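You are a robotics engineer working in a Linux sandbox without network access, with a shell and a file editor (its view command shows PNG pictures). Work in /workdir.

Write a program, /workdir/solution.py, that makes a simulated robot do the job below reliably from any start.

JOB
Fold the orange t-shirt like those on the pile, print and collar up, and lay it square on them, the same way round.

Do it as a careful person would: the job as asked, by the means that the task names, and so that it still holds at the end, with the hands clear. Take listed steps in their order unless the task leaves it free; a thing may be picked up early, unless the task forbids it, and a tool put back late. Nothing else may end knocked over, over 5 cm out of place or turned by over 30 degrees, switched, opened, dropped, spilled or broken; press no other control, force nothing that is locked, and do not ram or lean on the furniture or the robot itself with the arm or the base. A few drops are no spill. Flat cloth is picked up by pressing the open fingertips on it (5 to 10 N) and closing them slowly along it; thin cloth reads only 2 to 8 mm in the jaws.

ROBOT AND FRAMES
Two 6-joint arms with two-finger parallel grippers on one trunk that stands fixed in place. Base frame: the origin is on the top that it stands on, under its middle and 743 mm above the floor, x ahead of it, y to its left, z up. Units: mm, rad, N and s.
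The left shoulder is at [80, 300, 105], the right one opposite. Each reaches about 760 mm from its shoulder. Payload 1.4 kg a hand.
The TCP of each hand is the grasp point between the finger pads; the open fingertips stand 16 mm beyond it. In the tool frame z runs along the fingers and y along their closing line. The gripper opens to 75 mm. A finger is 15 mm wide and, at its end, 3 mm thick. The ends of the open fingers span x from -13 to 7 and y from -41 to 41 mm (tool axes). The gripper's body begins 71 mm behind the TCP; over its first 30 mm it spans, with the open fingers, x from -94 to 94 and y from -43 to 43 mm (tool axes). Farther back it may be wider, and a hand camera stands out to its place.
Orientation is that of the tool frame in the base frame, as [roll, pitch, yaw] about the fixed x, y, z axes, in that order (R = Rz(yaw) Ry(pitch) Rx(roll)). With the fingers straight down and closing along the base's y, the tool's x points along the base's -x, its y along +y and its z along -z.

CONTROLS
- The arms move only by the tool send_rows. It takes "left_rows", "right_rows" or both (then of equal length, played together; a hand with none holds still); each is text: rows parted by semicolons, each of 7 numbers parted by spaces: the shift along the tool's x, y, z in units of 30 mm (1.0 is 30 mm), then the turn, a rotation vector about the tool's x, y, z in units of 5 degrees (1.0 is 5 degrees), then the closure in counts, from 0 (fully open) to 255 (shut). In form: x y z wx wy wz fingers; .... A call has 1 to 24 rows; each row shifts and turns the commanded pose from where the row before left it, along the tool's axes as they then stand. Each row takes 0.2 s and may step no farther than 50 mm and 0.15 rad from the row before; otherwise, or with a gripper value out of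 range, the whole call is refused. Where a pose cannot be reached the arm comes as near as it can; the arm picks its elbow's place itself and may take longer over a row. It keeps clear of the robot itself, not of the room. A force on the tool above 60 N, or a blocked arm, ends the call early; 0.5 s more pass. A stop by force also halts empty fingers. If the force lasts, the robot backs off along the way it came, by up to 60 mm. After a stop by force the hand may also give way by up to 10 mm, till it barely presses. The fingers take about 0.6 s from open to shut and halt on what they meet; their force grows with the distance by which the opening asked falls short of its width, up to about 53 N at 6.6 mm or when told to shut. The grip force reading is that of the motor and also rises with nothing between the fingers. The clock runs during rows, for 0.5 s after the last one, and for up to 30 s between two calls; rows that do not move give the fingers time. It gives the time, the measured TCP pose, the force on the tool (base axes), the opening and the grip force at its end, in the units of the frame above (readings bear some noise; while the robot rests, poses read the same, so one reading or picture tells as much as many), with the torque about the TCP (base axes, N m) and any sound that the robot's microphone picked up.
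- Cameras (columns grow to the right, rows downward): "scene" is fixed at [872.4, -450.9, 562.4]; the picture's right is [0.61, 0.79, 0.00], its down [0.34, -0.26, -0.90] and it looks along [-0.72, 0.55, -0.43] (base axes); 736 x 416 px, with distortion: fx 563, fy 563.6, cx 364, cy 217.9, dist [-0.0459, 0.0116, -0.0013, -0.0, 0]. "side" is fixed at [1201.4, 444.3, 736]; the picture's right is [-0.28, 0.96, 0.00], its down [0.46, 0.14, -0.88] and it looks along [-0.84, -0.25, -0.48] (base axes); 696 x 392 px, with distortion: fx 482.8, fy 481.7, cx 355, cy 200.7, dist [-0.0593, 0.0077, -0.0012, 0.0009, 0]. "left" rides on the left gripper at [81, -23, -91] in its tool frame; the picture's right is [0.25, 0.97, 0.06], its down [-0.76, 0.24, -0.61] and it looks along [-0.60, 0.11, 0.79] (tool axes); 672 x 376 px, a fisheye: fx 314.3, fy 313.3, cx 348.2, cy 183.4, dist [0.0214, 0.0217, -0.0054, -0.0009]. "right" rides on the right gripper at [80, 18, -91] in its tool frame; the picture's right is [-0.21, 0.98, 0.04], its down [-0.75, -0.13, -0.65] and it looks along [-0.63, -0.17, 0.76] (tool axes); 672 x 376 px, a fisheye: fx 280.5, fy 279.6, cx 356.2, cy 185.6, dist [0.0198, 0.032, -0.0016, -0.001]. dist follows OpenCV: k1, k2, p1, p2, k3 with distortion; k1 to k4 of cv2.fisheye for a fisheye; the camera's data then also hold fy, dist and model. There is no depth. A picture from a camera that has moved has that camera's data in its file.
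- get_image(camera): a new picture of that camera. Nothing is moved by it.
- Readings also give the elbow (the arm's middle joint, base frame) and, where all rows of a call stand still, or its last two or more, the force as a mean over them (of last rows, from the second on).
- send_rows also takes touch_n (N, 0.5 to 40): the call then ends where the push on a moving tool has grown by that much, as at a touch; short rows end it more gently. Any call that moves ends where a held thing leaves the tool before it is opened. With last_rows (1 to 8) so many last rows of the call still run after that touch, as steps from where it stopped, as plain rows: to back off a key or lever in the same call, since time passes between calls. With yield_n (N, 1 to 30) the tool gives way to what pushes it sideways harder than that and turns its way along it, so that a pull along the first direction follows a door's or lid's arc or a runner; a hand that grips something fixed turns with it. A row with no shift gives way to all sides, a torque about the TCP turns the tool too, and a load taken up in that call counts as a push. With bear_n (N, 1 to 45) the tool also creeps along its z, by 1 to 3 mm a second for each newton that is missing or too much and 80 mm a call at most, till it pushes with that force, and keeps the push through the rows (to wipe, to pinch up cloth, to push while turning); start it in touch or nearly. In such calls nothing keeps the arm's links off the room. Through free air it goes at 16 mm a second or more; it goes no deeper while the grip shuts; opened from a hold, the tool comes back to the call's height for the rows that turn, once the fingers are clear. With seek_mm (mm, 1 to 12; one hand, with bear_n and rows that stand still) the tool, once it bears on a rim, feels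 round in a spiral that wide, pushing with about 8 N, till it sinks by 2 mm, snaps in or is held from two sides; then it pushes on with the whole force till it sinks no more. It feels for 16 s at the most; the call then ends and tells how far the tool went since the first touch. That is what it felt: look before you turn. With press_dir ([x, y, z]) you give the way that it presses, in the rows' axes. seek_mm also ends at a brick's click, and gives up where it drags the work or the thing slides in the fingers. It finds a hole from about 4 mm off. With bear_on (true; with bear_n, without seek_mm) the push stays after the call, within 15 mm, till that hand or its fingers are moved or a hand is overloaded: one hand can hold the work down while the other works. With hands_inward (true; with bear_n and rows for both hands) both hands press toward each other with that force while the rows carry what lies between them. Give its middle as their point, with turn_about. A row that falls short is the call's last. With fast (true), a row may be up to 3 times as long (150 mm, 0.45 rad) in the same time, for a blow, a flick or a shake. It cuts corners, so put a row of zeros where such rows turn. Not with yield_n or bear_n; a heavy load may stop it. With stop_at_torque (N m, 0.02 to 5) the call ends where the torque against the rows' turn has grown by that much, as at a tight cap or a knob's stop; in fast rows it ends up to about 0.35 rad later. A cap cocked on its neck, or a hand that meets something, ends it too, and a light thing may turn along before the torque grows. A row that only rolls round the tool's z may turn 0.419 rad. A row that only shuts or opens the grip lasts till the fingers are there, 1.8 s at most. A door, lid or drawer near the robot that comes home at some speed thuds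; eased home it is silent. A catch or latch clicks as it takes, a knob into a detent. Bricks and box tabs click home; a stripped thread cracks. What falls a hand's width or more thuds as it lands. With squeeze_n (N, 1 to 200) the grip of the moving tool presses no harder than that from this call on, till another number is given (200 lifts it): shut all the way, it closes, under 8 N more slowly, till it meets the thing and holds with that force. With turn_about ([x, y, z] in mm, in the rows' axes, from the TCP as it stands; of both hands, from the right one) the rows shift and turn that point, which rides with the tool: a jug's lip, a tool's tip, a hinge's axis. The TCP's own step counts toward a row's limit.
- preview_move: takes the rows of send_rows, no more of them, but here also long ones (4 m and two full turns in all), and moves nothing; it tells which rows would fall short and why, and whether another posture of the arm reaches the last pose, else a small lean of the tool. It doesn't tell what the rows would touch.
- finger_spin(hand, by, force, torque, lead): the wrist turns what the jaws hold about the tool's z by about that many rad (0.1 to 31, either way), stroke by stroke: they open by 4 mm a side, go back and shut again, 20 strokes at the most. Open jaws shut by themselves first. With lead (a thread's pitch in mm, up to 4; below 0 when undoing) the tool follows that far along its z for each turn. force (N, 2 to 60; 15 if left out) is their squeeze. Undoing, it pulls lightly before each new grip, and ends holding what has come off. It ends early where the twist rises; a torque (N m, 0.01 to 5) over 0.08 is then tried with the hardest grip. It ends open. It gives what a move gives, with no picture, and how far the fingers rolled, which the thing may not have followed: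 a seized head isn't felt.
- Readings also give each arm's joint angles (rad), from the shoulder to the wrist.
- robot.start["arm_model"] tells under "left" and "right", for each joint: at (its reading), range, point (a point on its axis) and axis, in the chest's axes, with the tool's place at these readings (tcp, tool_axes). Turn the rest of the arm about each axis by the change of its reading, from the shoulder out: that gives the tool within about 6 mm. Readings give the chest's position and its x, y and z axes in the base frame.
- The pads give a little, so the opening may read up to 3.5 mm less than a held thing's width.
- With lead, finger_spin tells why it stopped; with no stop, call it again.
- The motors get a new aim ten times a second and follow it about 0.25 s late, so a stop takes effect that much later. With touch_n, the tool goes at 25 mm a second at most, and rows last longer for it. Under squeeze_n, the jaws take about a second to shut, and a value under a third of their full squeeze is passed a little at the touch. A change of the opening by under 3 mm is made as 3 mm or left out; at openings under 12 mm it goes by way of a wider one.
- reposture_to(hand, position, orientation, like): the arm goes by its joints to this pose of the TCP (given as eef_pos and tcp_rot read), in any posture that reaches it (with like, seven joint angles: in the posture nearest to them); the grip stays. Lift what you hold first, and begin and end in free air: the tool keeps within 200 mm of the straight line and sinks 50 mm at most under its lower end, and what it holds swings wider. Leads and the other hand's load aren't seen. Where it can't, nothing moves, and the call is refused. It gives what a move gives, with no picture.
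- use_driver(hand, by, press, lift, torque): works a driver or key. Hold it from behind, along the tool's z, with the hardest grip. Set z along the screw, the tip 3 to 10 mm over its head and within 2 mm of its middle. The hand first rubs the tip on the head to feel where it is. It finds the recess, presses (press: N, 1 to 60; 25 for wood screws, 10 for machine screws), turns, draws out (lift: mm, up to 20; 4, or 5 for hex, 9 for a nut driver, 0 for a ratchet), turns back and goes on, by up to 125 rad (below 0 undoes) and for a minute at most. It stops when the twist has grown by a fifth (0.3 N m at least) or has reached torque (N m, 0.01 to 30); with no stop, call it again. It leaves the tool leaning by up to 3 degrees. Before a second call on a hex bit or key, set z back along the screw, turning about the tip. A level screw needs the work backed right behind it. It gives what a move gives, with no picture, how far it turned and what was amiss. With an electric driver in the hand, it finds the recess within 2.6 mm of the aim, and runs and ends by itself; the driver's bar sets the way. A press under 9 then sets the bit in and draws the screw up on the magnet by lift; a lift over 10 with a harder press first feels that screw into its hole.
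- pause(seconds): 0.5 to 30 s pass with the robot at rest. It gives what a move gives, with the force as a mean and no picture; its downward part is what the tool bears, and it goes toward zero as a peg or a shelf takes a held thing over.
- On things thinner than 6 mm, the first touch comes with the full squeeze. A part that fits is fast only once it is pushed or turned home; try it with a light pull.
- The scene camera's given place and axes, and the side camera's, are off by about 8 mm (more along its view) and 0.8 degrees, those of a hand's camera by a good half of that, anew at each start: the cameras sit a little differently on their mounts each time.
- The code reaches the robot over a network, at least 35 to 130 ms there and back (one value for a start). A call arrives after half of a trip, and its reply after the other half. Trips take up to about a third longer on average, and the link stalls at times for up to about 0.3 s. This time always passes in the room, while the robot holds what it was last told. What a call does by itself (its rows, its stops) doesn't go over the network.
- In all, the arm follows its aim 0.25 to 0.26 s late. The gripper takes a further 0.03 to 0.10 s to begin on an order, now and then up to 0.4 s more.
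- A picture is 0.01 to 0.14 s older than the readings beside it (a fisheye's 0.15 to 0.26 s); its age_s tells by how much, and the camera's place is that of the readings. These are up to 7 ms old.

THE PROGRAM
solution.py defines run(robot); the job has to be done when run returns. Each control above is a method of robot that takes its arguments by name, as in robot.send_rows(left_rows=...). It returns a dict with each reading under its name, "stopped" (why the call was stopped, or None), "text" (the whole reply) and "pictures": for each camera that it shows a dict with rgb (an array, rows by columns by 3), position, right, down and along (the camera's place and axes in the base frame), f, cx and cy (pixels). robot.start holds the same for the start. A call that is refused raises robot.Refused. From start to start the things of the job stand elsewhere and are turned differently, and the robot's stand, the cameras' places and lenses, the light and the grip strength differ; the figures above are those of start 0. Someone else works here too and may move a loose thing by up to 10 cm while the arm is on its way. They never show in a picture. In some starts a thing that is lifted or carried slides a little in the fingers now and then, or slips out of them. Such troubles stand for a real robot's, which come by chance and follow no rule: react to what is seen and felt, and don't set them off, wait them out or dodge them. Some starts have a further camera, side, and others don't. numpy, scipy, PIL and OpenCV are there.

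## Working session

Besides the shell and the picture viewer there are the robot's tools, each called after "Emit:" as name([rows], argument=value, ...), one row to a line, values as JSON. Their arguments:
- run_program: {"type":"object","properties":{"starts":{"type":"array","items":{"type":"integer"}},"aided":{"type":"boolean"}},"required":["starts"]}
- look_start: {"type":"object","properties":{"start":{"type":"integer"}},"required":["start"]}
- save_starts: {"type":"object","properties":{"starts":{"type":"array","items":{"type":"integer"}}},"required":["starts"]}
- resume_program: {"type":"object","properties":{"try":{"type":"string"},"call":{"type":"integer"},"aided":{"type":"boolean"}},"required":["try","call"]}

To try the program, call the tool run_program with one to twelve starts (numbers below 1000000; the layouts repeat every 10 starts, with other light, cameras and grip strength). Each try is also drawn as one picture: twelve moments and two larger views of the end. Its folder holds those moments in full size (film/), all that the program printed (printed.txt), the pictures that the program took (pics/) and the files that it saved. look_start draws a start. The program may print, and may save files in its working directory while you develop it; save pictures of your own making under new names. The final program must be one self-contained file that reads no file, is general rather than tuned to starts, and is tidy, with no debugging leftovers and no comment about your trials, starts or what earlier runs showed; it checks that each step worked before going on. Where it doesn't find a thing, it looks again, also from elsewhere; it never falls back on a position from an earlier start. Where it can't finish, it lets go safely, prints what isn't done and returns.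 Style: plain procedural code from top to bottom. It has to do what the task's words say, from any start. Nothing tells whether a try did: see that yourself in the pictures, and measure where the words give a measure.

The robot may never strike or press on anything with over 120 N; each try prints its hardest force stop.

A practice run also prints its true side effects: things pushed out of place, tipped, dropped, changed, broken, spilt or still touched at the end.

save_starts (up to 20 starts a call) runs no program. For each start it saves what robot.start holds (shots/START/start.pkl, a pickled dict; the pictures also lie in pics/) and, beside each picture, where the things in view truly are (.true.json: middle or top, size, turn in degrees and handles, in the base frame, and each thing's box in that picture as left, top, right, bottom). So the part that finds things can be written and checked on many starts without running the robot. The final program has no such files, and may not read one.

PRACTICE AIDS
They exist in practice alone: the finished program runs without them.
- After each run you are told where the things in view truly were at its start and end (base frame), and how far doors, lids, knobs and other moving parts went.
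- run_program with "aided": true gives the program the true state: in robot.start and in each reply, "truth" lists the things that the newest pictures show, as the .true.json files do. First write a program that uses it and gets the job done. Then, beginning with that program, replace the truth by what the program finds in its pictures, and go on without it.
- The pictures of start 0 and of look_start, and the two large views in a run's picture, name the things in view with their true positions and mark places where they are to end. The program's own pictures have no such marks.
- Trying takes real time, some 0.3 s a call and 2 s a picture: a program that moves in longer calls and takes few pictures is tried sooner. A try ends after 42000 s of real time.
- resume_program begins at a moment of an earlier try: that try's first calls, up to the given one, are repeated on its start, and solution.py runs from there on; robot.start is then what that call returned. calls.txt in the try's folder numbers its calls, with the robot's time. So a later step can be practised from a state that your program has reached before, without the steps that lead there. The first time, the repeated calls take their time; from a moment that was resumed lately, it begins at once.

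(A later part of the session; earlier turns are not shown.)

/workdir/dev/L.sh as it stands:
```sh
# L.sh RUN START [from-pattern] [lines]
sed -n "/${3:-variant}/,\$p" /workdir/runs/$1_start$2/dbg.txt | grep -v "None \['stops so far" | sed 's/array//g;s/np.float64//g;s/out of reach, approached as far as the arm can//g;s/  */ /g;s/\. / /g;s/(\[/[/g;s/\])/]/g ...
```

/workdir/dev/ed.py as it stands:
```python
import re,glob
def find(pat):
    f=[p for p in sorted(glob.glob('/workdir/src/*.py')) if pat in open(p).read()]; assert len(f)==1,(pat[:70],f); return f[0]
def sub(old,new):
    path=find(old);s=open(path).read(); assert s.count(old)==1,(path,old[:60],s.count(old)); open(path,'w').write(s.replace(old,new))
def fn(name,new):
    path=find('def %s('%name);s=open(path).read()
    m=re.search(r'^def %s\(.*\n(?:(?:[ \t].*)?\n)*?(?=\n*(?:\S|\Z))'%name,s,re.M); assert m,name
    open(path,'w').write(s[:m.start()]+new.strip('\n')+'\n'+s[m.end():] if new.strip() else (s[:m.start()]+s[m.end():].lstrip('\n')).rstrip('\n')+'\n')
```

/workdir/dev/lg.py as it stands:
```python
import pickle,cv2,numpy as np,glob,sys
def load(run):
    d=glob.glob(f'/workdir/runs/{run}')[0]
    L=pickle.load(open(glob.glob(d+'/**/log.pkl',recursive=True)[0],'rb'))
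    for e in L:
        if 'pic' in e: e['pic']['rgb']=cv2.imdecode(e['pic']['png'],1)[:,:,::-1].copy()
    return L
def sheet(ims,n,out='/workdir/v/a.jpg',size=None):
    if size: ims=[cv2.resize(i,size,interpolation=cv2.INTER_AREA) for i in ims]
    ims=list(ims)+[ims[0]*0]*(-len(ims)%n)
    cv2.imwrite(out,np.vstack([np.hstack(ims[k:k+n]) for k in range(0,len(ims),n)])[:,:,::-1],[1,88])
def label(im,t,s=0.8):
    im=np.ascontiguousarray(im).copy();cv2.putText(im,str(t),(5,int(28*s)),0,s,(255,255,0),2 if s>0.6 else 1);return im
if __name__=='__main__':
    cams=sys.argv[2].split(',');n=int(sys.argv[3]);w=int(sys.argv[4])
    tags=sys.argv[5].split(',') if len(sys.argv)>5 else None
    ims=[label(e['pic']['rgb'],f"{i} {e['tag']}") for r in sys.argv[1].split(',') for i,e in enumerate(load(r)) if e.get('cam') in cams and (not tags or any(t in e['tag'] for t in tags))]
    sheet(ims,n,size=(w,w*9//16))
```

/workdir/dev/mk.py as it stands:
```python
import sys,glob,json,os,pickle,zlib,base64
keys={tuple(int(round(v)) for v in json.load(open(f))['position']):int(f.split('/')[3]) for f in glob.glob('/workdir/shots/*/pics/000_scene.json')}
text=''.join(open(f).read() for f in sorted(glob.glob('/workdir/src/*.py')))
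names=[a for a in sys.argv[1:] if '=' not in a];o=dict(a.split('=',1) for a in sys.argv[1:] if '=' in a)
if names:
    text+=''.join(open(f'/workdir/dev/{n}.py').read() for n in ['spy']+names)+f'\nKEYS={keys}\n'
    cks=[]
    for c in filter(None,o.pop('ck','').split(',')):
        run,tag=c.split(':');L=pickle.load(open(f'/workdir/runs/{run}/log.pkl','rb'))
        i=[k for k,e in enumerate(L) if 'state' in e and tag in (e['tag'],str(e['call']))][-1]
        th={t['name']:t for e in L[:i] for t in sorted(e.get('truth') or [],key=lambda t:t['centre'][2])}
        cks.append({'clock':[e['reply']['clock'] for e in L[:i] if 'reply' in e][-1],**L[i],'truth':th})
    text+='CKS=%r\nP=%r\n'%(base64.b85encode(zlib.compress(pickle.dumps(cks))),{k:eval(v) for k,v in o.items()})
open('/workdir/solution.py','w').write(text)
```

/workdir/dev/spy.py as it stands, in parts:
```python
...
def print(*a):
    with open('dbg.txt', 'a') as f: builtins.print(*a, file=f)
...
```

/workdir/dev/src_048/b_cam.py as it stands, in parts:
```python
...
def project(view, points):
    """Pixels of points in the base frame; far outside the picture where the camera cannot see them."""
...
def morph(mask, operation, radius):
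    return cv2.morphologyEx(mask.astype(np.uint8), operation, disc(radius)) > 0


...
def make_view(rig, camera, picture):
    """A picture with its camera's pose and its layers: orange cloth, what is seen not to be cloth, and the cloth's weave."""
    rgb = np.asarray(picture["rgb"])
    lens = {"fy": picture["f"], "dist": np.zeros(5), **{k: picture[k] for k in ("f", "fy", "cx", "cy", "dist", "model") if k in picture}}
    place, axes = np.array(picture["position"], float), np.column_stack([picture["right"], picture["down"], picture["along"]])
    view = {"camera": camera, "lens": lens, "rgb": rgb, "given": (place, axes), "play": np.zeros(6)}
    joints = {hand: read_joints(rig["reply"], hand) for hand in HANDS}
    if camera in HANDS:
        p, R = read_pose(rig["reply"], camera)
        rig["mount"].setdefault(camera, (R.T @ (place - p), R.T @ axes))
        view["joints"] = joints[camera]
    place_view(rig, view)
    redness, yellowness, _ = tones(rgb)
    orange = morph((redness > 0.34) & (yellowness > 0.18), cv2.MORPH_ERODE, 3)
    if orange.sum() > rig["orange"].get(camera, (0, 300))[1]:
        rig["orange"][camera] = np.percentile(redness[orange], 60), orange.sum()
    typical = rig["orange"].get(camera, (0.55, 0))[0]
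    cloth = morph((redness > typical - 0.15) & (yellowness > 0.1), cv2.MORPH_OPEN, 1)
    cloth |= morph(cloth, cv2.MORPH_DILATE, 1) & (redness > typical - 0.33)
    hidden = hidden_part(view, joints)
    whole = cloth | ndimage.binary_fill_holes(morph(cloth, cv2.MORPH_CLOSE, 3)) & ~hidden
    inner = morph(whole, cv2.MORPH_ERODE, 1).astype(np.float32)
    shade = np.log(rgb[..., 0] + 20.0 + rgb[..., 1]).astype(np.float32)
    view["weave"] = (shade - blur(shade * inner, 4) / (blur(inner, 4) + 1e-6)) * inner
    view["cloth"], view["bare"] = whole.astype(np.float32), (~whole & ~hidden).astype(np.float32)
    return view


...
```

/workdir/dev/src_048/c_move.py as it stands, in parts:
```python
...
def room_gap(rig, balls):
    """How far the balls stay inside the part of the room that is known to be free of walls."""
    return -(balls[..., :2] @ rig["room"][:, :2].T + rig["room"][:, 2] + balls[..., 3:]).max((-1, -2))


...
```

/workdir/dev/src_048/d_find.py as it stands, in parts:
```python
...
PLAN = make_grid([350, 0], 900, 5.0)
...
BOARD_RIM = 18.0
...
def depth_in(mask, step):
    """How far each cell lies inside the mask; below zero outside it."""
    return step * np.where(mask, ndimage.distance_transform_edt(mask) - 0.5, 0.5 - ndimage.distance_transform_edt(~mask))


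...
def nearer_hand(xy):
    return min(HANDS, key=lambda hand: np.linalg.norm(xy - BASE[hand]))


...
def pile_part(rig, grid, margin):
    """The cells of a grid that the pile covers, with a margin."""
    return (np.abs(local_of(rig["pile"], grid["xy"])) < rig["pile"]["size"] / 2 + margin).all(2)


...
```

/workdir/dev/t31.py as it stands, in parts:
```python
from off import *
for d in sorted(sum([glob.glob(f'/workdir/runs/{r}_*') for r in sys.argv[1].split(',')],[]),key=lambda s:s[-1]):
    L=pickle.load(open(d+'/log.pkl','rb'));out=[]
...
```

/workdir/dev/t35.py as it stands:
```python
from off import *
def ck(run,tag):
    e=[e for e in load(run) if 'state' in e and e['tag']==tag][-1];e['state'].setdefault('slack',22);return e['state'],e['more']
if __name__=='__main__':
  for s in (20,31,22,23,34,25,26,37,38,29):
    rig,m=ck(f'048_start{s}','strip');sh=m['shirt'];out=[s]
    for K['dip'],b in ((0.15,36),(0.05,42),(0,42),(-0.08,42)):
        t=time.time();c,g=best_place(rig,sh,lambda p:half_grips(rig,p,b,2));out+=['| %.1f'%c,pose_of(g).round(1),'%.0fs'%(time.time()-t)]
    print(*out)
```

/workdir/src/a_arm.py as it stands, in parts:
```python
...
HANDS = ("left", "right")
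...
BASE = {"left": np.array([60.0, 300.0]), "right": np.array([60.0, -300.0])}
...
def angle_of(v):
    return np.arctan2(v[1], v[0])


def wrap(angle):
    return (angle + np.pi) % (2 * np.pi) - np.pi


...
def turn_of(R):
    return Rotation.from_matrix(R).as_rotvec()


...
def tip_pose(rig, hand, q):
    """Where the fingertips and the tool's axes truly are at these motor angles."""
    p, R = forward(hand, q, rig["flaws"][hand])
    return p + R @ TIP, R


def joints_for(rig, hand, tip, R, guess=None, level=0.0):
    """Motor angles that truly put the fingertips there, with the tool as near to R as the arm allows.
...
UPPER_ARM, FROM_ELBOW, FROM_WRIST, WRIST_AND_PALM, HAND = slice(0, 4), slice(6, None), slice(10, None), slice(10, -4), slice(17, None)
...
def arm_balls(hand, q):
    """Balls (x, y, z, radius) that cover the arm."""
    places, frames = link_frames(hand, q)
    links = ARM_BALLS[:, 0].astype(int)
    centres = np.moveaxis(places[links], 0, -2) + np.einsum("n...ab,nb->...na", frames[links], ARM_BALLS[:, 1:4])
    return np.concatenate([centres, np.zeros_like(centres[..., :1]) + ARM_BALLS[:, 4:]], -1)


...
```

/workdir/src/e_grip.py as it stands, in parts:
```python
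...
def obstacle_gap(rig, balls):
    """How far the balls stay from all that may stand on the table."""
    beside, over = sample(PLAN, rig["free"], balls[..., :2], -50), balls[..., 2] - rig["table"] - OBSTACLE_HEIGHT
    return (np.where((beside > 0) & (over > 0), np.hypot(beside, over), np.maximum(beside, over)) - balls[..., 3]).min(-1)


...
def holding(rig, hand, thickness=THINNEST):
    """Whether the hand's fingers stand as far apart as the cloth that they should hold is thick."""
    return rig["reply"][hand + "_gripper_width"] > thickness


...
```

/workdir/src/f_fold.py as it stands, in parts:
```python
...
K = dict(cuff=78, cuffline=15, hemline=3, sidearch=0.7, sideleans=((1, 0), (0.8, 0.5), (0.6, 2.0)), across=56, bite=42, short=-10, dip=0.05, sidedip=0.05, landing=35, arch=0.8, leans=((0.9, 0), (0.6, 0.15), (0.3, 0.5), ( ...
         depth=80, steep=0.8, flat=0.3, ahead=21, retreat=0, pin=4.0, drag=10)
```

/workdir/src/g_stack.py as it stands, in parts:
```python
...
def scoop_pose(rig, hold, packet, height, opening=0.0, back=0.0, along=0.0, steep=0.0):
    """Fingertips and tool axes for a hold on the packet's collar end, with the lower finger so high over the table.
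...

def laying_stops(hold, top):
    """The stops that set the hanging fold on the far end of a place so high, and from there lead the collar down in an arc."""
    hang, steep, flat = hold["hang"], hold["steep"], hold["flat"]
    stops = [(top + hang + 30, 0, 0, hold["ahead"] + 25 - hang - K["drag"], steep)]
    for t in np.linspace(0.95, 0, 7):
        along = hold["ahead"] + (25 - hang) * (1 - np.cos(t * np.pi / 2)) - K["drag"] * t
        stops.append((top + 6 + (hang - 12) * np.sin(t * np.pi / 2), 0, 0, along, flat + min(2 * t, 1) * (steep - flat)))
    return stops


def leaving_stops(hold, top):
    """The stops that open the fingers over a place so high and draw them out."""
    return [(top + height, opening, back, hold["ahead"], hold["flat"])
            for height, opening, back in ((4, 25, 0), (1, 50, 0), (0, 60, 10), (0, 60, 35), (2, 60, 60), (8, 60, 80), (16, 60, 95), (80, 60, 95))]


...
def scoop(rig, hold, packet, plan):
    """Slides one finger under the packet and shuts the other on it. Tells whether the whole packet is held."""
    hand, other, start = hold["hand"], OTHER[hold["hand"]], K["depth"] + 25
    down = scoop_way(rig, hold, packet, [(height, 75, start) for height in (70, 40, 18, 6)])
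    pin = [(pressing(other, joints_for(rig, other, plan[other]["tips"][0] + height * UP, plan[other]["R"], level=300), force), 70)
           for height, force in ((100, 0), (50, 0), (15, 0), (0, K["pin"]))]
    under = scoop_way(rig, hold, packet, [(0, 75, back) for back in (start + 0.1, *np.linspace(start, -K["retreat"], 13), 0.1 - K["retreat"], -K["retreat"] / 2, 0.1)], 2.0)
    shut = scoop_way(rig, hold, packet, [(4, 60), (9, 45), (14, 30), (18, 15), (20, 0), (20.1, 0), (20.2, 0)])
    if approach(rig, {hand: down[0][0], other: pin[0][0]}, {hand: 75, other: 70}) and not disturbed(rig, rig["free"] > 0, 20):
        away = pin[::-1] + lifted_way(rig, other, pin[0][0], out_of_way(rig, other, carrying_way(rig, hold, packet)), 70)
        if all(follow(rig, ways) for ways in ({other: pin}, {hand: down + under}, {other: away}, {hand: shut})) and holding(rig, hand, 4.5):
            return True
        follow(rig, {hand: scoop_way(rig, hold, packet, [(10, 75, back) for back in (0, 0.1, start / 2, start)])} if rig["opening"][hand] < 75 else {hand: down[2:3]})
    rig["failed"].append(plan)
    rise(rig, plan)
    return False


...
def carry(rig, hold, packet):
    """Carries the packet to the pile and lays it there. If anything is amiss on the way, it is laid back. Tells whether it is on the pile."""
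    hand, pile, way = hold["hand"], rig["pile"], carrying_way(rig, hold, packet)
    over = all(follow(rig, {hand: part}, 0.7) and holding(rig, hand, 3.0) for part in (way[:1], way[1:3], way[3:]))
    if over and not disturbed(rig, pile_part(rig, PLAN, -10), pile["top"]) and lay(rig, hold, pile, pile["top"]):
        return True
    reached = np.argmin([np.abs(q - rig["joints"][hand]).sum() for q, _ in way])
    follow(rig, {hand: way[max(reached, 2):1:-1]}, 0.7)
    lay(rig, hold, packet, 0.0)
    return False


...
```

Emit:
resume_program(try="047_start10", call=271, aided=true)

```text
start 10: the program ran to its end; ended at 418 s after 41 calls; force stops 0; side effects: none; picture: runs/049_start10/film.png
truly, at the start (base frame, mm): orange club t-shirt middle [310.0, 100.0, 0.0], its own corners (two of the hem, then the upper outer ends) [[530.0, -12.0, -1.0], [263.0, -149.0, -1.0], [224.0, 72.0, 16.0], [459.0, 297.0, -1.0]], the middle of its top edge [219.0, 258.0, -1.0], 96% lying open; shirt basket middle [515.0, 448.0, 29.0], turned 28.0 degrees; folded club t-shirt middle [667.0, 202.0, 38.0]; folded club t-shirt middle [663.0, 204.0, 18.0]; shirt board middle [664.0, 204.0, 3.0], turned 13.0 degrees
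truly, at the end (base frame, mm): orange club t-shirt middle [699.0, 211.0, 56.0], its own corners (two of the hem, then the upper outer ends) [[615.0, 259.0, 64.0], [671.0, 288.0, 60.0], [766.0, 173.0, 66.0], [713.0, 252.0, 58.0]], the middle of its top edge [649.0, 278.0, 56.0], 23% lying open; folded club t-shirt middle [665.0, 202.0, 35.0]; folded club t-shirt middle [663.0, 204.0, 17.0]; shirt board middle [664.0, 204.0, 3.0], turned 13.0 degrees; shirt basket middle [515.0, 448.0, 29.0], turned 28.0 degrees
```

Emit:
resume_program(try="047_start10", call=271, aided=true)

```text
start 10: the program ran to its end; ended at 382 s after 15 calls; force stops 0; side effects: none; picture: runs/050_start10/film.png
truly, at the start (base frame, mm): orange club t-shirt middle [310.0, 100.0, 0.0], its own corners (two of the hem, then the upper outer ends) [[530.0, -12.0, -1.0], [263.0, -149.0, -1.0], [224.0, 72.0, 16.0], [459.0, 297.0, -1.0]], the middle of its top edge [219.0, 258.0, -1.0], 96% lying open; shirt basket middle [515.0, 448.0, 29.0], turned 28.0 degrees; folded club t-shirt middle [667.0, 202.0, 38.0]; folded club t-shirt middle [663.0, 204.0, 18.0]; shirt board middle [664.0, 204.0, 3.0], turned 13.0 degrees
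truly, at the end (base frame, mm): orange club t-shirt middle [269.0, -17.0, 10.0], its own corners (two of the hem, then the upper outer ends) [[333.0, 70.0, 13.0], [352.0, 17.0, 9.0], [248.0, -84.0, 17.0], [314.0, -36.0, 8.0]], the middle of its top edge [340.0, 44.0, 14.0], 27% lying open; folded club t-shirt middle [667.0, 202.0, 38.0]; folded club t-shirt middle [663.0, 204.0, 18.0]; shirt board middle [664.0, 204.0, 3.0], turned 13.0 degrees; shirt basket middle [515.0, 448.0, 29.0], turned 28.0 degrees
```

```bash
cd /workdir/dev; W=200 sh L.sh 049 10 scooped 30; W=200 sh L.sh 050 10 scooped; python crop.py 049:10 'scooped,above,laid*' 6 300 left,scene,side 170; cp ../v/a.jpg ../v/b.jpg;  python crop.py 050:10 'scooped' 6 300 left,scene,side 170; python -c "
import cv2,numpy as np
a,b=cv2.imread('../v/b.jpg'),cv2.imread('../v/a.jpg');b=np.pad(b,((0,0),(0,a.shape[1]-b.shape[1]),(0,0)));cv2.imwrite('../v/a.jpg',np.vstack([a,b]))"
```

```text
== scooped call 9 clock 377.6 real 724
 left [300.6 1.6 24.3] off [0.7 0.4 1.5] q [-0.4 0.64 1.85 0.56 1.31 -0.06] F [-0.2, -0.5, -0.4] w 5.8
 scooped [[267.0, -20.0, 14.0], 55.0), [663.0, 204.0, 18.0], 28.0), [667.0, 202.0, 38.0], 48.0)]
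== above call 20 clock 387.3 real 817
 left [691.4 138.2 225.4] off [-0 -0.4 -3.7] q [-0.31 0.95 0.35 0.78 -0.31 -0.4 ] F [1.9, -0.5, -0.5] w 5.4
== laid call 22 clock 395.7 real 887
 left [609.9 295.3 150.3] off [ 3.6 0.2 -5.4] q [ 0.27 0.63 1.22 0.54 0.8 -0.74] F [-2.5, -0.9, -1.0] w 59.8
TRUE laid | mean 0 -36 | neck 75 -5 | corners -66 -123, 107 -68, 63 65, -69 19 | turn 18 | z 15 51 open 0.23 | pile 667 202 37 48
choose 37.7 limit 99.0 None
== pat call 29 clock 403.2 real 903
 left [674.8 142.8 47.9] off [14.6 -4.1 26.4] q [-0.2 1.03 0.69 0.69 0.2 0.14] F [0.0, -1.1, 1.9] w 0.0
choose 37.7 limit 99.0 None
== pat call 32 clock 408.1 real 929
 left [666.1 189.9 51.5] off [17.8 -4.3 28.1] q [-0.12 0.9 0.93 0.57 0.25 0.2 ] F [0.9, -0.3, 3.1] w 0.0
choose 34.3 limit 99.0 None
== pat call 35 clock 413.0 real 952
 left [652.3 237.9 44.1] off [11 -1.8 12.6] q [-0.1 1.15 0.39 1.06 0.01 -0.07] F [3.0, -0.3, 1.6] w 0.0
TRUE laid5 | mean 1 -35 | neck 78 -2 | corners -65 -125, 109 -69, 63 64, -68 26 | turn 17 | z 7 40 open 0.23 | pile 665 202 35 49
== scooped call 12 clock 381.4 real 104
 left [337.1 83 109.1] off [ 0.1 0.1 -1.5] q [-0.16 0.67 1.47 1.51 1.26 0.56] F [-0.5, -0.7, 0.1] w 74.5
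 scooped [[269.0, -17.0, 10.0], 35.0), [667.0, 202.0, 38.0], 48.0), [663.0, 204.0, 18.0], 28.0)]
```

View /workdir/v/a.jpg

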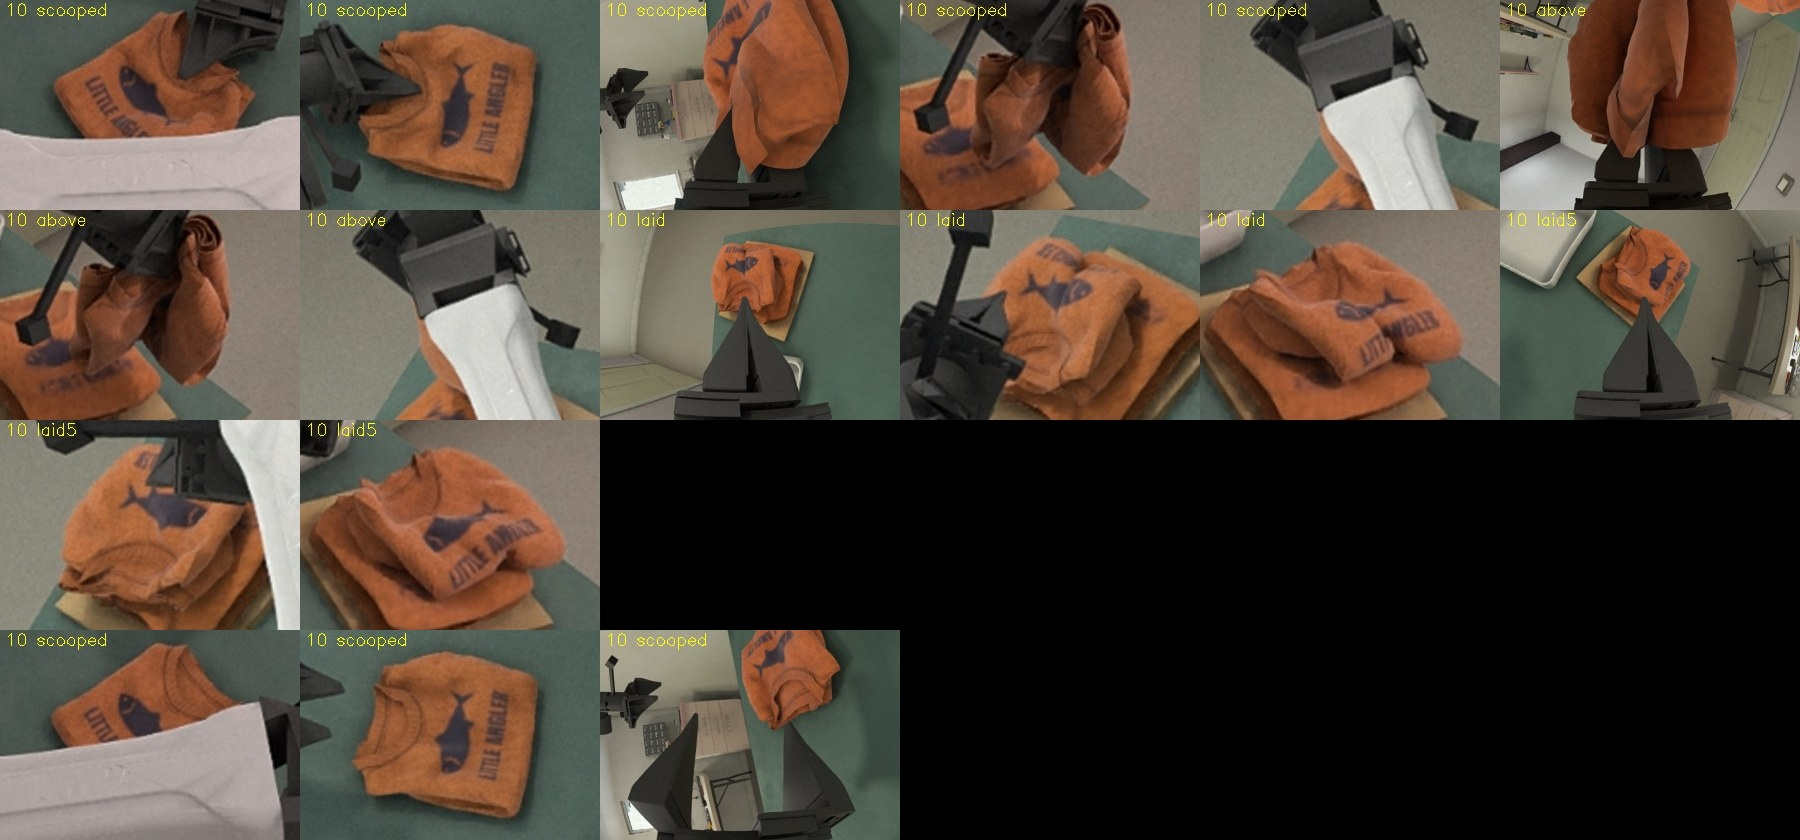

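```bash
cd /workdir/dev; cat > t36.py <<'E'
from t35 import *
for r in ('047_start10','048_start34','048_start26','048_start37'):
    rig,m=ck(r,'strip');pile=rig['pile'];hand=nearer_hand(pile['centre'])
    d=pile['centre']-BASE[hand];print(r,hand,pile['centre'].round(),'r',np.linalg.norm(d).round(),'collar rel to inward',np.degrees(wrap(pile['angle']-angle_of(-d))).round())
    cleared = {**rig, "free": depth_in(morph((rig["free"] > 0) | pile_part(rig, PLAN, BOARD_RIM + 15), cv2.MORPH_CLOSE, 4), PLAN["step"])}
    for flip in (0,np.pi):
      for steep,flat in ((0.3,0.3),(0.15,0.15)):
        for skew in (0.1,0.3,0.5,0.7):
            hold={"hand": hand, "flip": flip, "skew": skew, "steep": steep, "flat": flat, "hang": 190 - 80 * np.cos(skew),"at": np.array([95 - 80 * np.cos(skew), -15 * np.sin(skew)]), "ahead": 21 * (1 - 0.7 * abs(skew))}
            stops = laying_stops(hold, pile["top"])[1::3] + leaving_stops(hold, pile["top"])[3:-1:3]
            tips,R=map(np.array, zip(*(scoop_pose(rig, hold, pile, *stop) for stop in stops)))
            q=np.array([joints_for(rig,hand,t,x,level=300) for t,x in zip(tips,R)])
            err=[np.linalg.norm(turn_of(tip_pose(rig,hand,a)[1]@x.T)) for a,x in zip(q,R)];b=arm_balls(hand,q)
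            if flip==0 or skew==0.7: print('  ',int(flip),steep,skew,'err',np.round(err,2),'obst',obstacle_gap(cleared,b[:,FROM_WRIST]).round(),'room',room_gap(rig,b).min().round(),'q',q[2])
E
python t36.py
```

```text
047_start10 left [667. 206.] r 614.0 collar rel to inward -68.0
   0 0.3 0.1 err [0.37 0.3  0.22 0.23 0.26] obst [128.  78.  21.  16.  12.] room -72.0 q [ 0.17  1.23  0.45  0.88  0.9  -0.5 ]
   0 0.3 0.3 err [0.22 0.13 0.04 0.04 0.02] obst [131.  81.  30.  16.  12.] room -68.0 q [ 0.17  1.23  0.45  0.87  0.88 -0.58]
   0 0.3 0.5 err [0.06 0.   0.   0.   0.  ] obst [135.  84.  23.  17.  11.] room -20.0 q [ 0.16  0.96  1.01  0.43  0.78 -0.76]
   0 0.3 0.7 err [0. 0. 0. 0. 0.] obst [149.  87.   5.  13.   9.] room 29.0 q [ 0.15  0.8   1.36  0.08  0.62 -0.93]
   0 0.15 0.1 err [0.29 0.23 0.18 0.19 0.23] obst [110.  70.   7.  10.   3.] room -88.0 q [ 0.2   1.28  0.45  0.81  1.06 -0.56]
   0 0.15 0.3 err [0.13 0.06 0.   0.   0.  ] obst [110.  72.  12.  10.   4.] room -84.0 q [ 0.2   1.26  0.49  0.77  1.04 -0.64]
   0 0.15 0.5 err [0. 0. 0. 0. 0.] obst [117.  74.  10.   4.   2.] room -30.0 q [ 0.19  0.95  1.13  0.21  0.9  -0.89]
   0 0.15 0.7 err [0. 0. 0. 0. 0.] obst [136.  71.  -0.   1.   1.] room 24.0 q [ 0.17  0.82  1.43 -0.1   0.73 -1.06]
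   3 0.3 0.7 err [0.   0.08 0.12 0.13 0.18] obst [157.  95.  36.  31.   8.] room 36.0 q [-0.01  0.61  1.73 -0.15  0.44  2.  ]
   3 0.15 0.7 err [0.   0.   0.   0.01 0.07] obst [155.  87.  18.  23.   0.] room 24.0 q [ 0.04  0.64  1.79 -0.34  0.62  1.99]
048_start34 right [ 669. -140.] r 629.0 collar rel to inward -73.0
   0 0.3 0.1 err [0.47 0.41 0.35 0.36 0.4 ] obst [138. 100.  30.  37.  41.] room 91.0 q [ 0.56  1.22  0.45  0.77  0.82 -0.58]
   0 0.3 0.3 err [0.31 0.25 0.17 0.17 0.17] obst [137.  99.  27.  34.  45.] room 89.0 q [ 0.55  1.22  0.45  0.76  0.79 -0.67]
   0 0.3 0.5 err [0.16 0.08 0.   0.   0.  ] obst [141.  98.  21.  31.  48.] room 88.0 q [ 0.56  1.21  0.47  0.75  0.78 -0.74]
   0 0.3 0.7 err [0.01 0.   0.   0.   0.  ] obst [144. 103.  24.  41.  71.] room 77.0 q [ 0.55  0.92  1.08  0.24  0.64 -0.93]
   0 0.15 0.1 err [0.39 0.36 0.31 0.33 0.38] obst [137.  83.  19.  20.  31.] room 92.0 q [ 0.58  1.27  0.45  0.68  0.98 -0.66]
   0 0.15 0.3 err [0.24 0.19 0.13 0.14 0.15] obst [136.  81.  17.  17.  30.] room 92.0 q [ 0.58  1.27  0.45  0.68  0.95 -0.75]
   0 0.15 0.5 err [0.08 0.02 0.   0.   0.  ] obst [137.  80.  14.  16.  35.] room 92.0 q [ 0.59  1.15  0.69  0.5   0.91 -0.86]
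   0 0.15 0.7 err [0. 0. 0. 0. 0.] obst [141.  87.  17.  28.  62.] room 88.0 q [ 0.58  0.94  1.16  0.07  0.75 -1.06]
   3 0.3 0.7 err [0.   0.08 0.12 0.13 0.2 ] obst [112. 132.  61.  84. 111.] room 52.0 q [ 0.41  0.68  1.58 -0.07  0.47  2.  ]
   3 0.15 0.7 err [0.   0.   0.   0.01 0.08] obst [111. 114.  38.  64. 107.] room 61.0 q [ 0.47  0.71  1.63 -0.23  0.66  2.  ]
048_start26 right [ 566. -542.] r 561.0 collar rel to inward -96.0
   0 0.3 0.1 err [0.45 0.51 0.49 0.53 0.65] obst [130.  83.  13.  21.   2.] room -47.0 q [-0.1   1.23  0.45  1.08  0.99 -0.1 ]
   0 0.3 0.3 err [0.28 0.33 0.31 0.34 0.43] obst [131.  83.  11.  20.   7.] room -51.0 q [-0.11  1.22  0.45  1.07  0.96 -0.17]
   0 0.3 0.5 err [0.11 0.16 0.14 0.15 0.21] obst [133.  83.   5.  17.  15.] room -54.0 q [-0.1   1.23  0.45  1.05  0.95 -0.25]
   0 0.3 0.7 err [0. 0. 0. 0. 0.] obst [136.  82.  -2.  14.  17.] room -48.0 q [-0.09  1.11  0.69  0.85  0.93 -0.37]
   0 0.15 0.1 err [0.43 0.5  0.5  0.54 0.67] obst [118.  67.   4.   8.  -8.] room -46.0 q [-0.08  1.27  0.45  1.03  1.13 -0.16]
   0 0.15 0.3 err [0.25 0.32 0.32 0.35 0.45] obst [120.  66.   3.   5.  -2.] room -50.0 q [-0.08  1.27  0.45  1.02  1.1  -0.24]
   0 0.15 0.5 err [0.08 0.15 0.14 0.16 0.23] obst [122.  65.  -1.   2.   9.] room -53.0 q [-0.08  1.27  0.45  1.01  1.08 -0.32]
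   0 0.15 0.7 err [0.   0.   0.   0.   0.02] obst [133.  66.  -7.  -2.   6.] room -45.0 q [-0.07  1.17  0.67  0.82  1.06 -0.45]
   3 0.3 0.7 err [0.37 0.48 0.53 0.56 0.65] obst [120. 109.  22.  41.  65.] room -49.0 q [-0.24  0.56  1.74  0.03  0.63  2.  ]
   3 0.15 0.7 err [0.24 0.35 0.4  0.43 0.52] obst [121.  85.  -1.  18.  39.] room -45.0 q [-0.17  0.61  1.77 -0.11  0.85  2.  ]
048_start37 right [ 587. -295.] r 527.0 collar rel to inward -101.0
   0 0.3 0.1 err [0.42 0.49 0.48 0.53 0.67] obst [128.  89.  18.  24.  16.] room 24.0 q [0.34 1.21 0.45 1.26 0.98 0.09]
   0 0.3 0.3 err [0.24 0.31 0.3  0.33 0.44] obst [127.  90.  16.  24.  23.] room 24.0 q [0.34 1.21 0.45 1.24 0.96 0.02]
   0 0.3 0.5 err [0.06 0.14 0.12 0.14 0.22] obst [128.  90.  11.  23.  33.] room 24.0 q [ 0.35  1.21  0.45  1.22  0.95 -0.05]
   0 0.3 0.7 err [0. 0. 0. 0. 0.] obst [130.  90.   5.  21.  36.] room 24.0 q [ 0.36  1.05  0.77  0.95  0.94 -0.2 ]
   0 0.15 0.1 err [0.41 0.49 0.5  0.56 0.69] obst [123.  73.   4.  12.  10.] room 24.0 q [0.37 1.25 0.45 1.24 1.11 0.04]
   0 0.15 0.3 err [0.23 0.31 0.32 0.36 0.48] obst [122.  73.   2.  13.  19.] room 24.0 q [ 0.37  1.25  0.45  1.22  1.09 -0.03]
   0 0.15 0.5 err [0.05 0.14 0.14 0.17 0.26] obst [123.  72.  -3.  12.  24.] room 24.0 q [ 0.37  1.25  0.45  1.2   1.08 -0.11]
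   0 0.15 0.7 err [0.   0.   0.   0.   0.05] obst [125.  73. -12.   7.  27.] room 24.0 q [ 0.38  1.14  0.68  0.99  1.07 -0.24]
   3 0.3 0.7 err [0.46 0.58 0.63 0.65 0.61] obst [121. 121.  46.  70.  48.] room 8.0 q [0.22 0.46 1.87 0.01 0.64 2.  ]
   3 0.15 0.7 err [0.33 0.44 0.49 0.52 0.59] obst [120.  92.  19.  43.  58.] room 24.0 q [ 0.29  0.53  1.89 -0.13  0.88  2.  ]
```

```bash
cd /workdir/dev; python - <<'E'
from ed import *
sub('holding(rig, hand, 4.5)','holding(rig, hand, K["thick"])')
sub('holding(rig, hand, 3.0)','holding(rig, hand, 0.7 * K["thick"])')
sub('retreat=0, ','retreat=0, thick=4.5, ')
E
cat > queue.txt <<'E'
hold=('left',0,0.6),steps=1,thick=2,steep=0.3,pat=[3,7]
hold=('left',0,0.6),steps=1,thick=2,steep=0.55,aside=35,pat=[5]
hold=('left',0,0.6),steps=1,thick=2,steep=0.55,depth=76,retreat=14,aside=0,pat=[5]
E
python mk.py w e9 e16 ck=047_start10:scoop
```

```text
(no output)
```

Emit:
resume_program(try="047_start10", call=271, aided=true)

```text
start 10: the program ran to its end; ended at 435 s after 55 calls; force stops 0; side effects: none; picture: runs/051_start10/film.png
truly, at the start (base frame, mm): orange club t-shirt middle [310.0, 100.0, 0.0], its own corners (two of the hem, then the upper outer ends) [[530.0, -12.0, -1.0], [263.0, -149.0, -1.0], [224.0, 72.0, 16.0], [459.0, 297.0, -1.0]], the middle of its top edge [219.0, 258.0, -1.0], 96% lying open; shirt basket middle [515.0, 448.0, 29.0], turned 28.0 degrees; folded club t-shirt middle [667.0, 202.0, 38.0]; folded club t-shirt middle [663.0, 204.0, 18.0]; shirt board middle [664.0, 204.0, 3.0], turned 13.0 degrees
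truly, at the end (base frame, mm): orange club t-shirt middle [671.0, 186.0, 55.0], its own corners (two of the hem, then the upper outer ends) [[627.0, 279.0, 56.0], [663.0, 268.0, 66.0], [718.0, 139.0, 64.0], [697.0, 222.0, 69.0]], the middle of its top edge [641.0, 270.0, 53.0], 24% lying open; folded club t-shirt middle [665.0, 202.0, 34.0]; folded club t-shirt middle [662.0, 204.0, 17.0]; shirt board middle [664.0, 204.0, 3.0], turned 13.0 degrees; shirt basket middle [515.0, 448.0, 29.0], turned 28.0 degrees
```

Emit:
resume_program(try="047_start10", call=271, aided=true)

```text
start 10: the program ran to its end; ended at 415 s after 41 calls; force stops 0; side effects: none; picture: runs/052_start10/film.png
truly, at the start (base frame, mm): orange club t-shirt middle [310.0, 100.0, 0.0], its own corners (two of the hem, then the upper outer ends) [[530.0, -12.0, -1.0], [263.0, -149.0, -1.0], [224.0, 72.0, 16.0], [459.0, 297.0, -1.0]], the middle of its top edge [219.0, 258.0, -1.0], 96% lying open; shirt basket middle [515.0, 448.0, 29.0], turned 28.0 degrees; folded club t-shirt middle [667.0, 202.0, 38.0]; folded club t-shirt middle [663.0, 204.0, 18.0]; shirt board middle [664.0, 204.0, 3.0], turned 13.0 degrees
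truly, at the end (base frame, mm): orange club t-shirt middle [681.0, 185.0, 57.0], its own corners (two of the hem, then the upper outer ends) [[600.0, 255.0, 57.0], [665.0, 270.0, 60.0], [732.0, 145.0, 68.0], [703.0, 224.0, 68.0]], the middle of its top edge [634.0, 268.0, 58.0], 25% lying open; folded club t-shirt middle [665.0, 202.0, 34.0]; folded club t-shirt middle [662.0, 204.0, 17.0]; shirt board middle [664.0, 204.0, 3.0], turned 13.0 degrees; shirt basket middle [515.0, 448.0, 29.0], turned 28.0 degrees
```

Emit:
resume_program(try="047_start10", call=271, aided=true)

```text
start 10: the program ran to its end; ended at 415 s after 41 calls; force stops 0; side effects: none; picture: runs/053_start10/film.png
truly, at the start (base frame, mm): orange club t-shirt middle [310.0, 100.0, 0.0], its own corners (two of the hem, then the upper outer ends) [[530.0, -12.0, -1.0], [263.0, -149.0, -1.0], [224.0, 72.0, 16.0], [459.0, 297.0, -1.0]], the middle of its top edge [219.0, 258.0, -1.0], 96% lying open; shirt basket middle [515.0, 448.0, 29.0], turned 28.0 degrees; folded club t-shirt middle [667.0, 202.0, 38.0]; folded club t-shirt middle [663.0, 204.0, 18.0]; shirt board middle [664.0, 204.0, 3.0], turned 13.0 degrees
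truly, at the end (base frame, mm): orange club t-shirt middle [661.0, 195.0, 56.0], its own corners (two of the hem, then the upper outer ends) [[613.0, 288.0, 66.0], [654.0, 283.0, 62.0], [707.0, 147.0, 65.0], [687.0, 228.0, 68.0]], the middle of its top edge [635.0, 279.0, 63.0], 25% lying open; folded club t-shirt middle [665.0, 202.0, 35.0]; folded club t-shirt middle [663.0, 204.0, 17.0]; shirt board middle [664.0, 204.0, 3.0], turned 13.0 degrees; shirt basket middle [515.0, 448.0, 29.0], turned 28.0 degrees
```

```bash
cd /workdir/dev; cat > R.sh <<'E'
for r in "$@"; do for d in /workdir/runs/${r}_*; do echo "$(basename $d) $(grep -m1 ^variant $d/dbg.txt | sed "s/'//g;s/variant//;s/steps: 1, //;s/thick: 2, //")  w $(grep -A1 -E '== (scooped|above)' $d/dbg.txt | grep -o ' w .*' | tr -d '\nw') top $(grep -m1 '^ *scooped' $d/dbg.txt | sed 's/.*scooped \[(\[[^]]*\], //;s/).*//')"; grep -E 'TRUE|NOTE|Error|Not done' $d/dbg.txt | cut -c6-170; done; done
E
sh R.sh 051 052 053; cat > seq.py <<'E'
import sys
from off import *
# seq.py RUN_startN,... tag:cam,... width : one row per run
w=int(sys.argv[3]);cols=[c.split(':') for c in sys.argv[2].split(',')];ims=[]
for r in sys.argv[1].split(','):
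    if '_' not in r: r=glob.glob(f'/workdir/runs/{r}_*')[0].split('/')[-1]
    got={};last=None
    for e in load(r):
        for t in e.get('truth') or []:
            if t['name'].startswith('orange'): last=np.array(t['centre'],float)
        if 'pic' in e: got.setdefault((e['tag'].rstrip('0123456789')+'+'*e['tag'][-1:].isdigit(),'hand' if e['cam'] in HANDS else e['cam']),(e,last))
    for k in cols:
        if tuple(k) not in got: ims.append(np.zeros((int(w*.8),w,3),'u1'));continue
        e,c=got[tuple(k)];p=e['pic'];im=p['rgb'];v={'lens':p,'place':np.array(p['position'],float),'axes':np.column_stack([p['right'],p['down'],p['along']])}
        u,vv=project(v,c[None]);rr=min(140*p['f']/np.linalg.norm(c-v['place']),260);s=w/2/rr
        ims.append(label(cv2.warpAffine(im,np.array([[s,0,w/2-s*u[0]],[0,s,w*.4-s*vv[0]]]),(w,int(w*.8)),flags=cv2.INTER_CUBIC),r.replace('_start',':')+' '+k[0],.5))
sheet(ims,int(sys.argv[4]) if len(sys.argv)>4 else len(cols))
E
python seq.py 051,052,053 scooped:side,above:scene,laid:hand,laid:scene,laid+:hand,laid+:scene 290
```

```text
051_start10  {hold: (left, 0, 0.6), steep: 0.3, pat: [3, 7]}  w   5.8  5.4 top 55.0
laid | mean -17 -7 | neck 73 -5 | corners -101 -68, 60 -83, 89 58, -92 74 | turn -5 | z 17 46 open 0.25 | pile 667 202 37 48
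laid3 | mean -19 -5 | neck 70 3 | corners -102 -69, 59 -72, 89 58, -95 73 | turn -3 | z 11 37 open 0.25 | pile 666 202 36 48
laid7 | mean -17 -2 | neck 72 8 | corners -97 -71, 72 -54, 91 60, -95 73 | turn 1 | z 6 32 open 0.24 | pile 665 202 34 49
052_start10  {hold: (left, 0, 0.6), steep: 0.55, aside: 35, pat: [5]}  w   6.1  6.1 top 48.0
laid | mean -20 -19 | neck 74 4 | corners -89 -95, 71 -73, 59 73, -102 49 | turn 8 | z 17 46 open 0.24 | pile 667 202 37 48
laid5 | mean -20 -12 | neck 71 15 | corners -92 -90, 72 -60, 56 84, -102 52 | turn 11 | z 9 31 open 0.25 | pile 665 202 34 48
053_start10  {hold: (left, 0, 0.6), steep: 0.55, depth: 76, retreat: 14, aside: 0, pat: [5]}  w   6.1  5.8 top 54.0
laid | mean -7 -3 | neck 84 3 | corners -88 -69, 71 -77, 100 70, -83 81 | turn -3 | z 16 42 open 0.26 | pile 667 202 37 48
laid5 | mean -6 5 | neck 82 12 | corners -89 -64, 89 -45, 103 72, -83 84 | turn 1 | z 8 35 open 0.25 | pile 665 202 35 48
```

View /workdir/v/a.jpg

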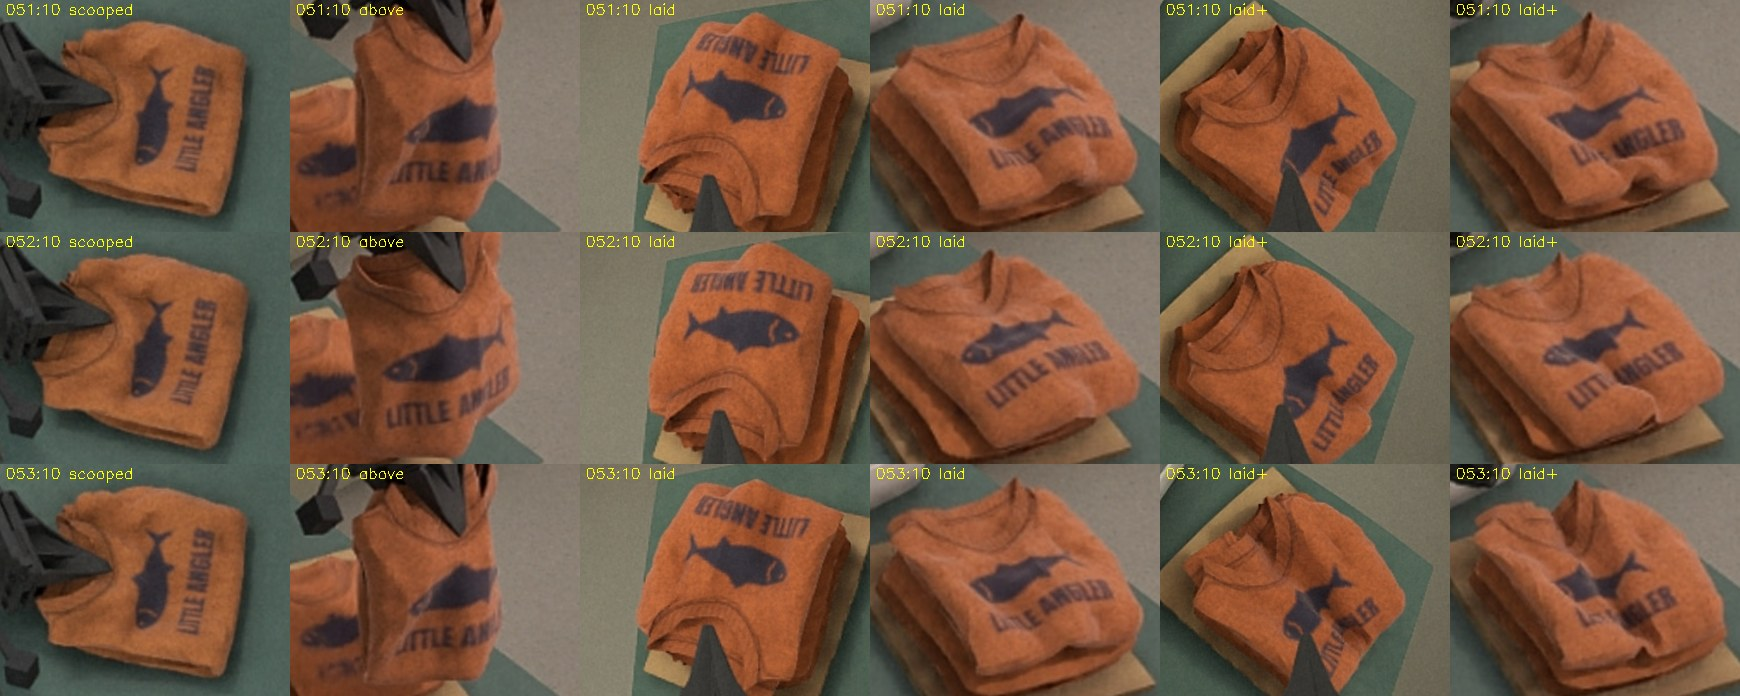

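```bash
cd /workdir/dev; python - <<'E'
from ed import *
fn('laying_stops','''def laying_stops(hold, top):
    """The stops that set the hanging fold on the far end of a place so high, and from there lead the collar down in an arc."""
    hang, steep, flat, ahead = hold["hang"], hold["steep"], hold["flat"], hold["ahead"] - K["over"]
    stops = [(top + hang + 30, 0, 0, ahead + 25 - hang - K["drag"], steep)]
    for t in np.linspace(0.95, 0, 7):
        along = ahead + (25 - hang) * (1 - np.cos(t * np.pi / 2)) - K["drag"] * t
        stops.append((top + 6 + (hang - 12) * np.sin(t * np.pi / 2), 0, 0, along, flat + min(2 * t, 1) * (steep - flat)))
    if K["over"]:
        stops[-1:] = [(top + K["up"], 0, 0, ahead, flat), (top + K["up"], 0, 0, hold["ahead"], flat), (top + 6, 0, 0, hold["ahead"], flat)]
    return stops
''')
sub('retreat=0, ','retreat=14, over=0, up=20, ')
sub('depth=80','depth=76')
E
cat > queue.txt <<'E'
hold=('left',0,0.6),steps=1,thick=2,steep=0.55,aside=5,drag=40
hold=('left',0,0.6),steps=1,thick=2,steep=0.55,aside=5,over=30
hold=('left',0,0.6),steps=1,thick=2,steep=0.8,aside=5,retreat=22,depth=72
E
python mk.py w e9 e16 ck=047_start10:scoop
```

```text
(no output)
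```

Emit:
resume_program(try="047_start10", call=271, aided=true)

```text
start 10: the program ran to its end; ended at 396 s after 27 calls; force stops 0; side effects: none; picture: runs/054_start10/film.png
truly, at the start (base frame, mm): orange club t-shirt middle [310.0, 100.0, 0.0], its own corners (two of the hem, then the upper outer ends) [[530.0, -12.0, -1.0], [263.0, -149.0, -1.0], [224.0, 72.0, 16.0], [459.0, 297.0, -1.0]], the middle of its top edge [219.0, 258.0, -1.0], 96% lying open; shirt basket middle [515.0, 448.0, 29.0], turned 28.0 degrees; folded club t-shirt middle [667.0, 202.0, 38.0]; folded club t-shirt middle [663.0, 204.0, 18.0]; shirt board middle [664.0, 204.0, 3.0], turned 13.0 degrees
truly, at the end (base frame, mm): orange club t-shirt middle [673.0, 192.0, 61.0], its own corners (two of the hem, then the upper outer ends) [[618.0, 280.0, 63.0], [670.0, 282.0, 67.0], [726.0, 145.0, 70.0], [708.0, 230.0, 68.0]], the middle of its top edge [645.0, 281.0, 65.0], 27% lying open; folded club t-shirt middle [667.0, 202.0, 37.0]; folded club t-shirt middle [663.0, 204.0, 18.0]; shirt board middle [664.0, 204.0, 3.0], turned 13.0 degrees; shirt basket middle [515.0, 448.0, 29.0], turned 28.0 degrees
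```

Emit:
resume_program(try="047_start10", call=271, aided=true)

```text
start 10: the program ran to its end; ended at 396 s after 27 calls; force stops 0; side effects: none; picture: runs/055_start10/film.png
truly, at the start (base frame, mm): orange club t-shirt middle [310.0, 100.0, 0.0], its own corners (two of the hem, then the upper outer ends) [[530.0, -12.0, -1.0], [263.0, -149.0, -1.0], [224.0, 72.0, 16.0], [459.0, 297.0, -1.0]], the middle of its top edge [219.0, 258.0, -1.0], 96% lying open; shirt basket middle [515.0, 448.0, 29.0], turned 28.0 degrees; folded club t-shirt middle [667.0, 202.0, 38.0]; folded club t-shirt middle [663.0, 204.0, 18.0]; shirt board middle [664.0, 204.0, 3.0], turned 13.0 degrees
truly, at the end (base frame, mm): orange club t-shirt middle [675.0, 192.0, 65.0], its own corners (two of the hem, then the upper outer ends) [[617.0, 279.0, 65.0], [676.0, 280.0, 73.0], [727.0, 148.0, 77.0], [712.0, 231.0, 71.0]], the middle of its top edge [645.0, 279.0, 70.0], 25% lying open; folded club t-shirt middle [667.0, 202.0, 37.0]; folded club t-shirt middle [663.0, 204.0, 18.0]; shirt board middle [664.0, 204.0, 3.0], turned 13.0 degrees; shirt basket middle [515.0, 448.0, 29.0], turned 28.0 degrees
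```

Emit:
resume_program(try="047_start10", call=271, aided=true)

```text
start 10: the program ran to its end; ended at 396 s after 27 calls; force stops 0; side effects: none; picture: runs/056_start10/film.png
truly, at the start (base frame, mm): orange club t-shirt middle [310.0, 100.0, 0.0], its own corners (two of the hem, then the upper outer ends) [[530.0, -12.0, -1.0], [263.0, -149.0, -1.0], [224.0, 72.0, 16.0], [459.0, 297.0, -1.0]], the middle of its top edge [219.0, 258.0, -1.0], 96% lying open; shirt basket middle [515.0, 448.0, 29.0], turned 28.0 degrees; folded club t-shirt middle [667.0, 202.0, 38.0]; folded club t-shirt middle [663.0, 204.0, 18.0]; shirt board middle [664.0, 204.0, 3.0], turned 13.0 degrees
truly, at the end (base frame, mm): orange club t-shirt middle [676.0, 203.0, 64.0], its own corners (two of the hem, then the upper outer ends) [[618.0, 287.0, 70.0], [670.0, 290.0, 72.0], [737.0, 163.0, 77.0], [710.0, 240.0, 68.0]], the middle of its top edge [641.0, 283.0, 72.0], 25% lying open; folded club t-shirt middle [666.0, 203.0, 37.0]; folded club t-shirt middle [662.0, 204.0, 18.0]; shirt board middle [664.0, 204.0, 3.0], turned 13.0 degrees; shirt basket middle [515.0, 448.0, 29.0], turned 28.0 degrees
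```

```bash
cd /workdir/dev; sh R.sh 054 055 056; python seq.py 054,055,056 scooped:side,above:scene,above:hand,laid:hand,laid:scene 290
```

```text
054_start10  {hold: (left, 0, 0.6), steep: 0.55, aside: 5, drag: 40}  w   6.1  5.8 top 53.0
laid | mean -11 -4 | neck 82 4 | corners -97 -74, 85 -69, 91 73, -93 80 | turn 0 | z 13 37 open 0.27 | pile 667 202 37 48
055_start10  {hold: (left, 0, 0.6), steep: 0.55, aside: 5, over: 30}  w   6.1  6.1 top 50.0
laid | mean -12 -6 | neck 80 4 | corners -91 -70, 73 -75, 86 73, -98 67 | turn 0 | z 17 51 open 0.25 | pile 667 202 37 48
056_start10  {hold: (left, 0, 0.6), steep: 0.8, aside: 5, retreat: 22, depth: 72}  w   5.8  5.4 top 48.0
laid | mean -2 -10 | neck 84 6 | corners -69 -84, 84 -69, 94 70, -90 62 | turn 4 | z 16 41 open 0.25 | pile 666 203 37 48
```

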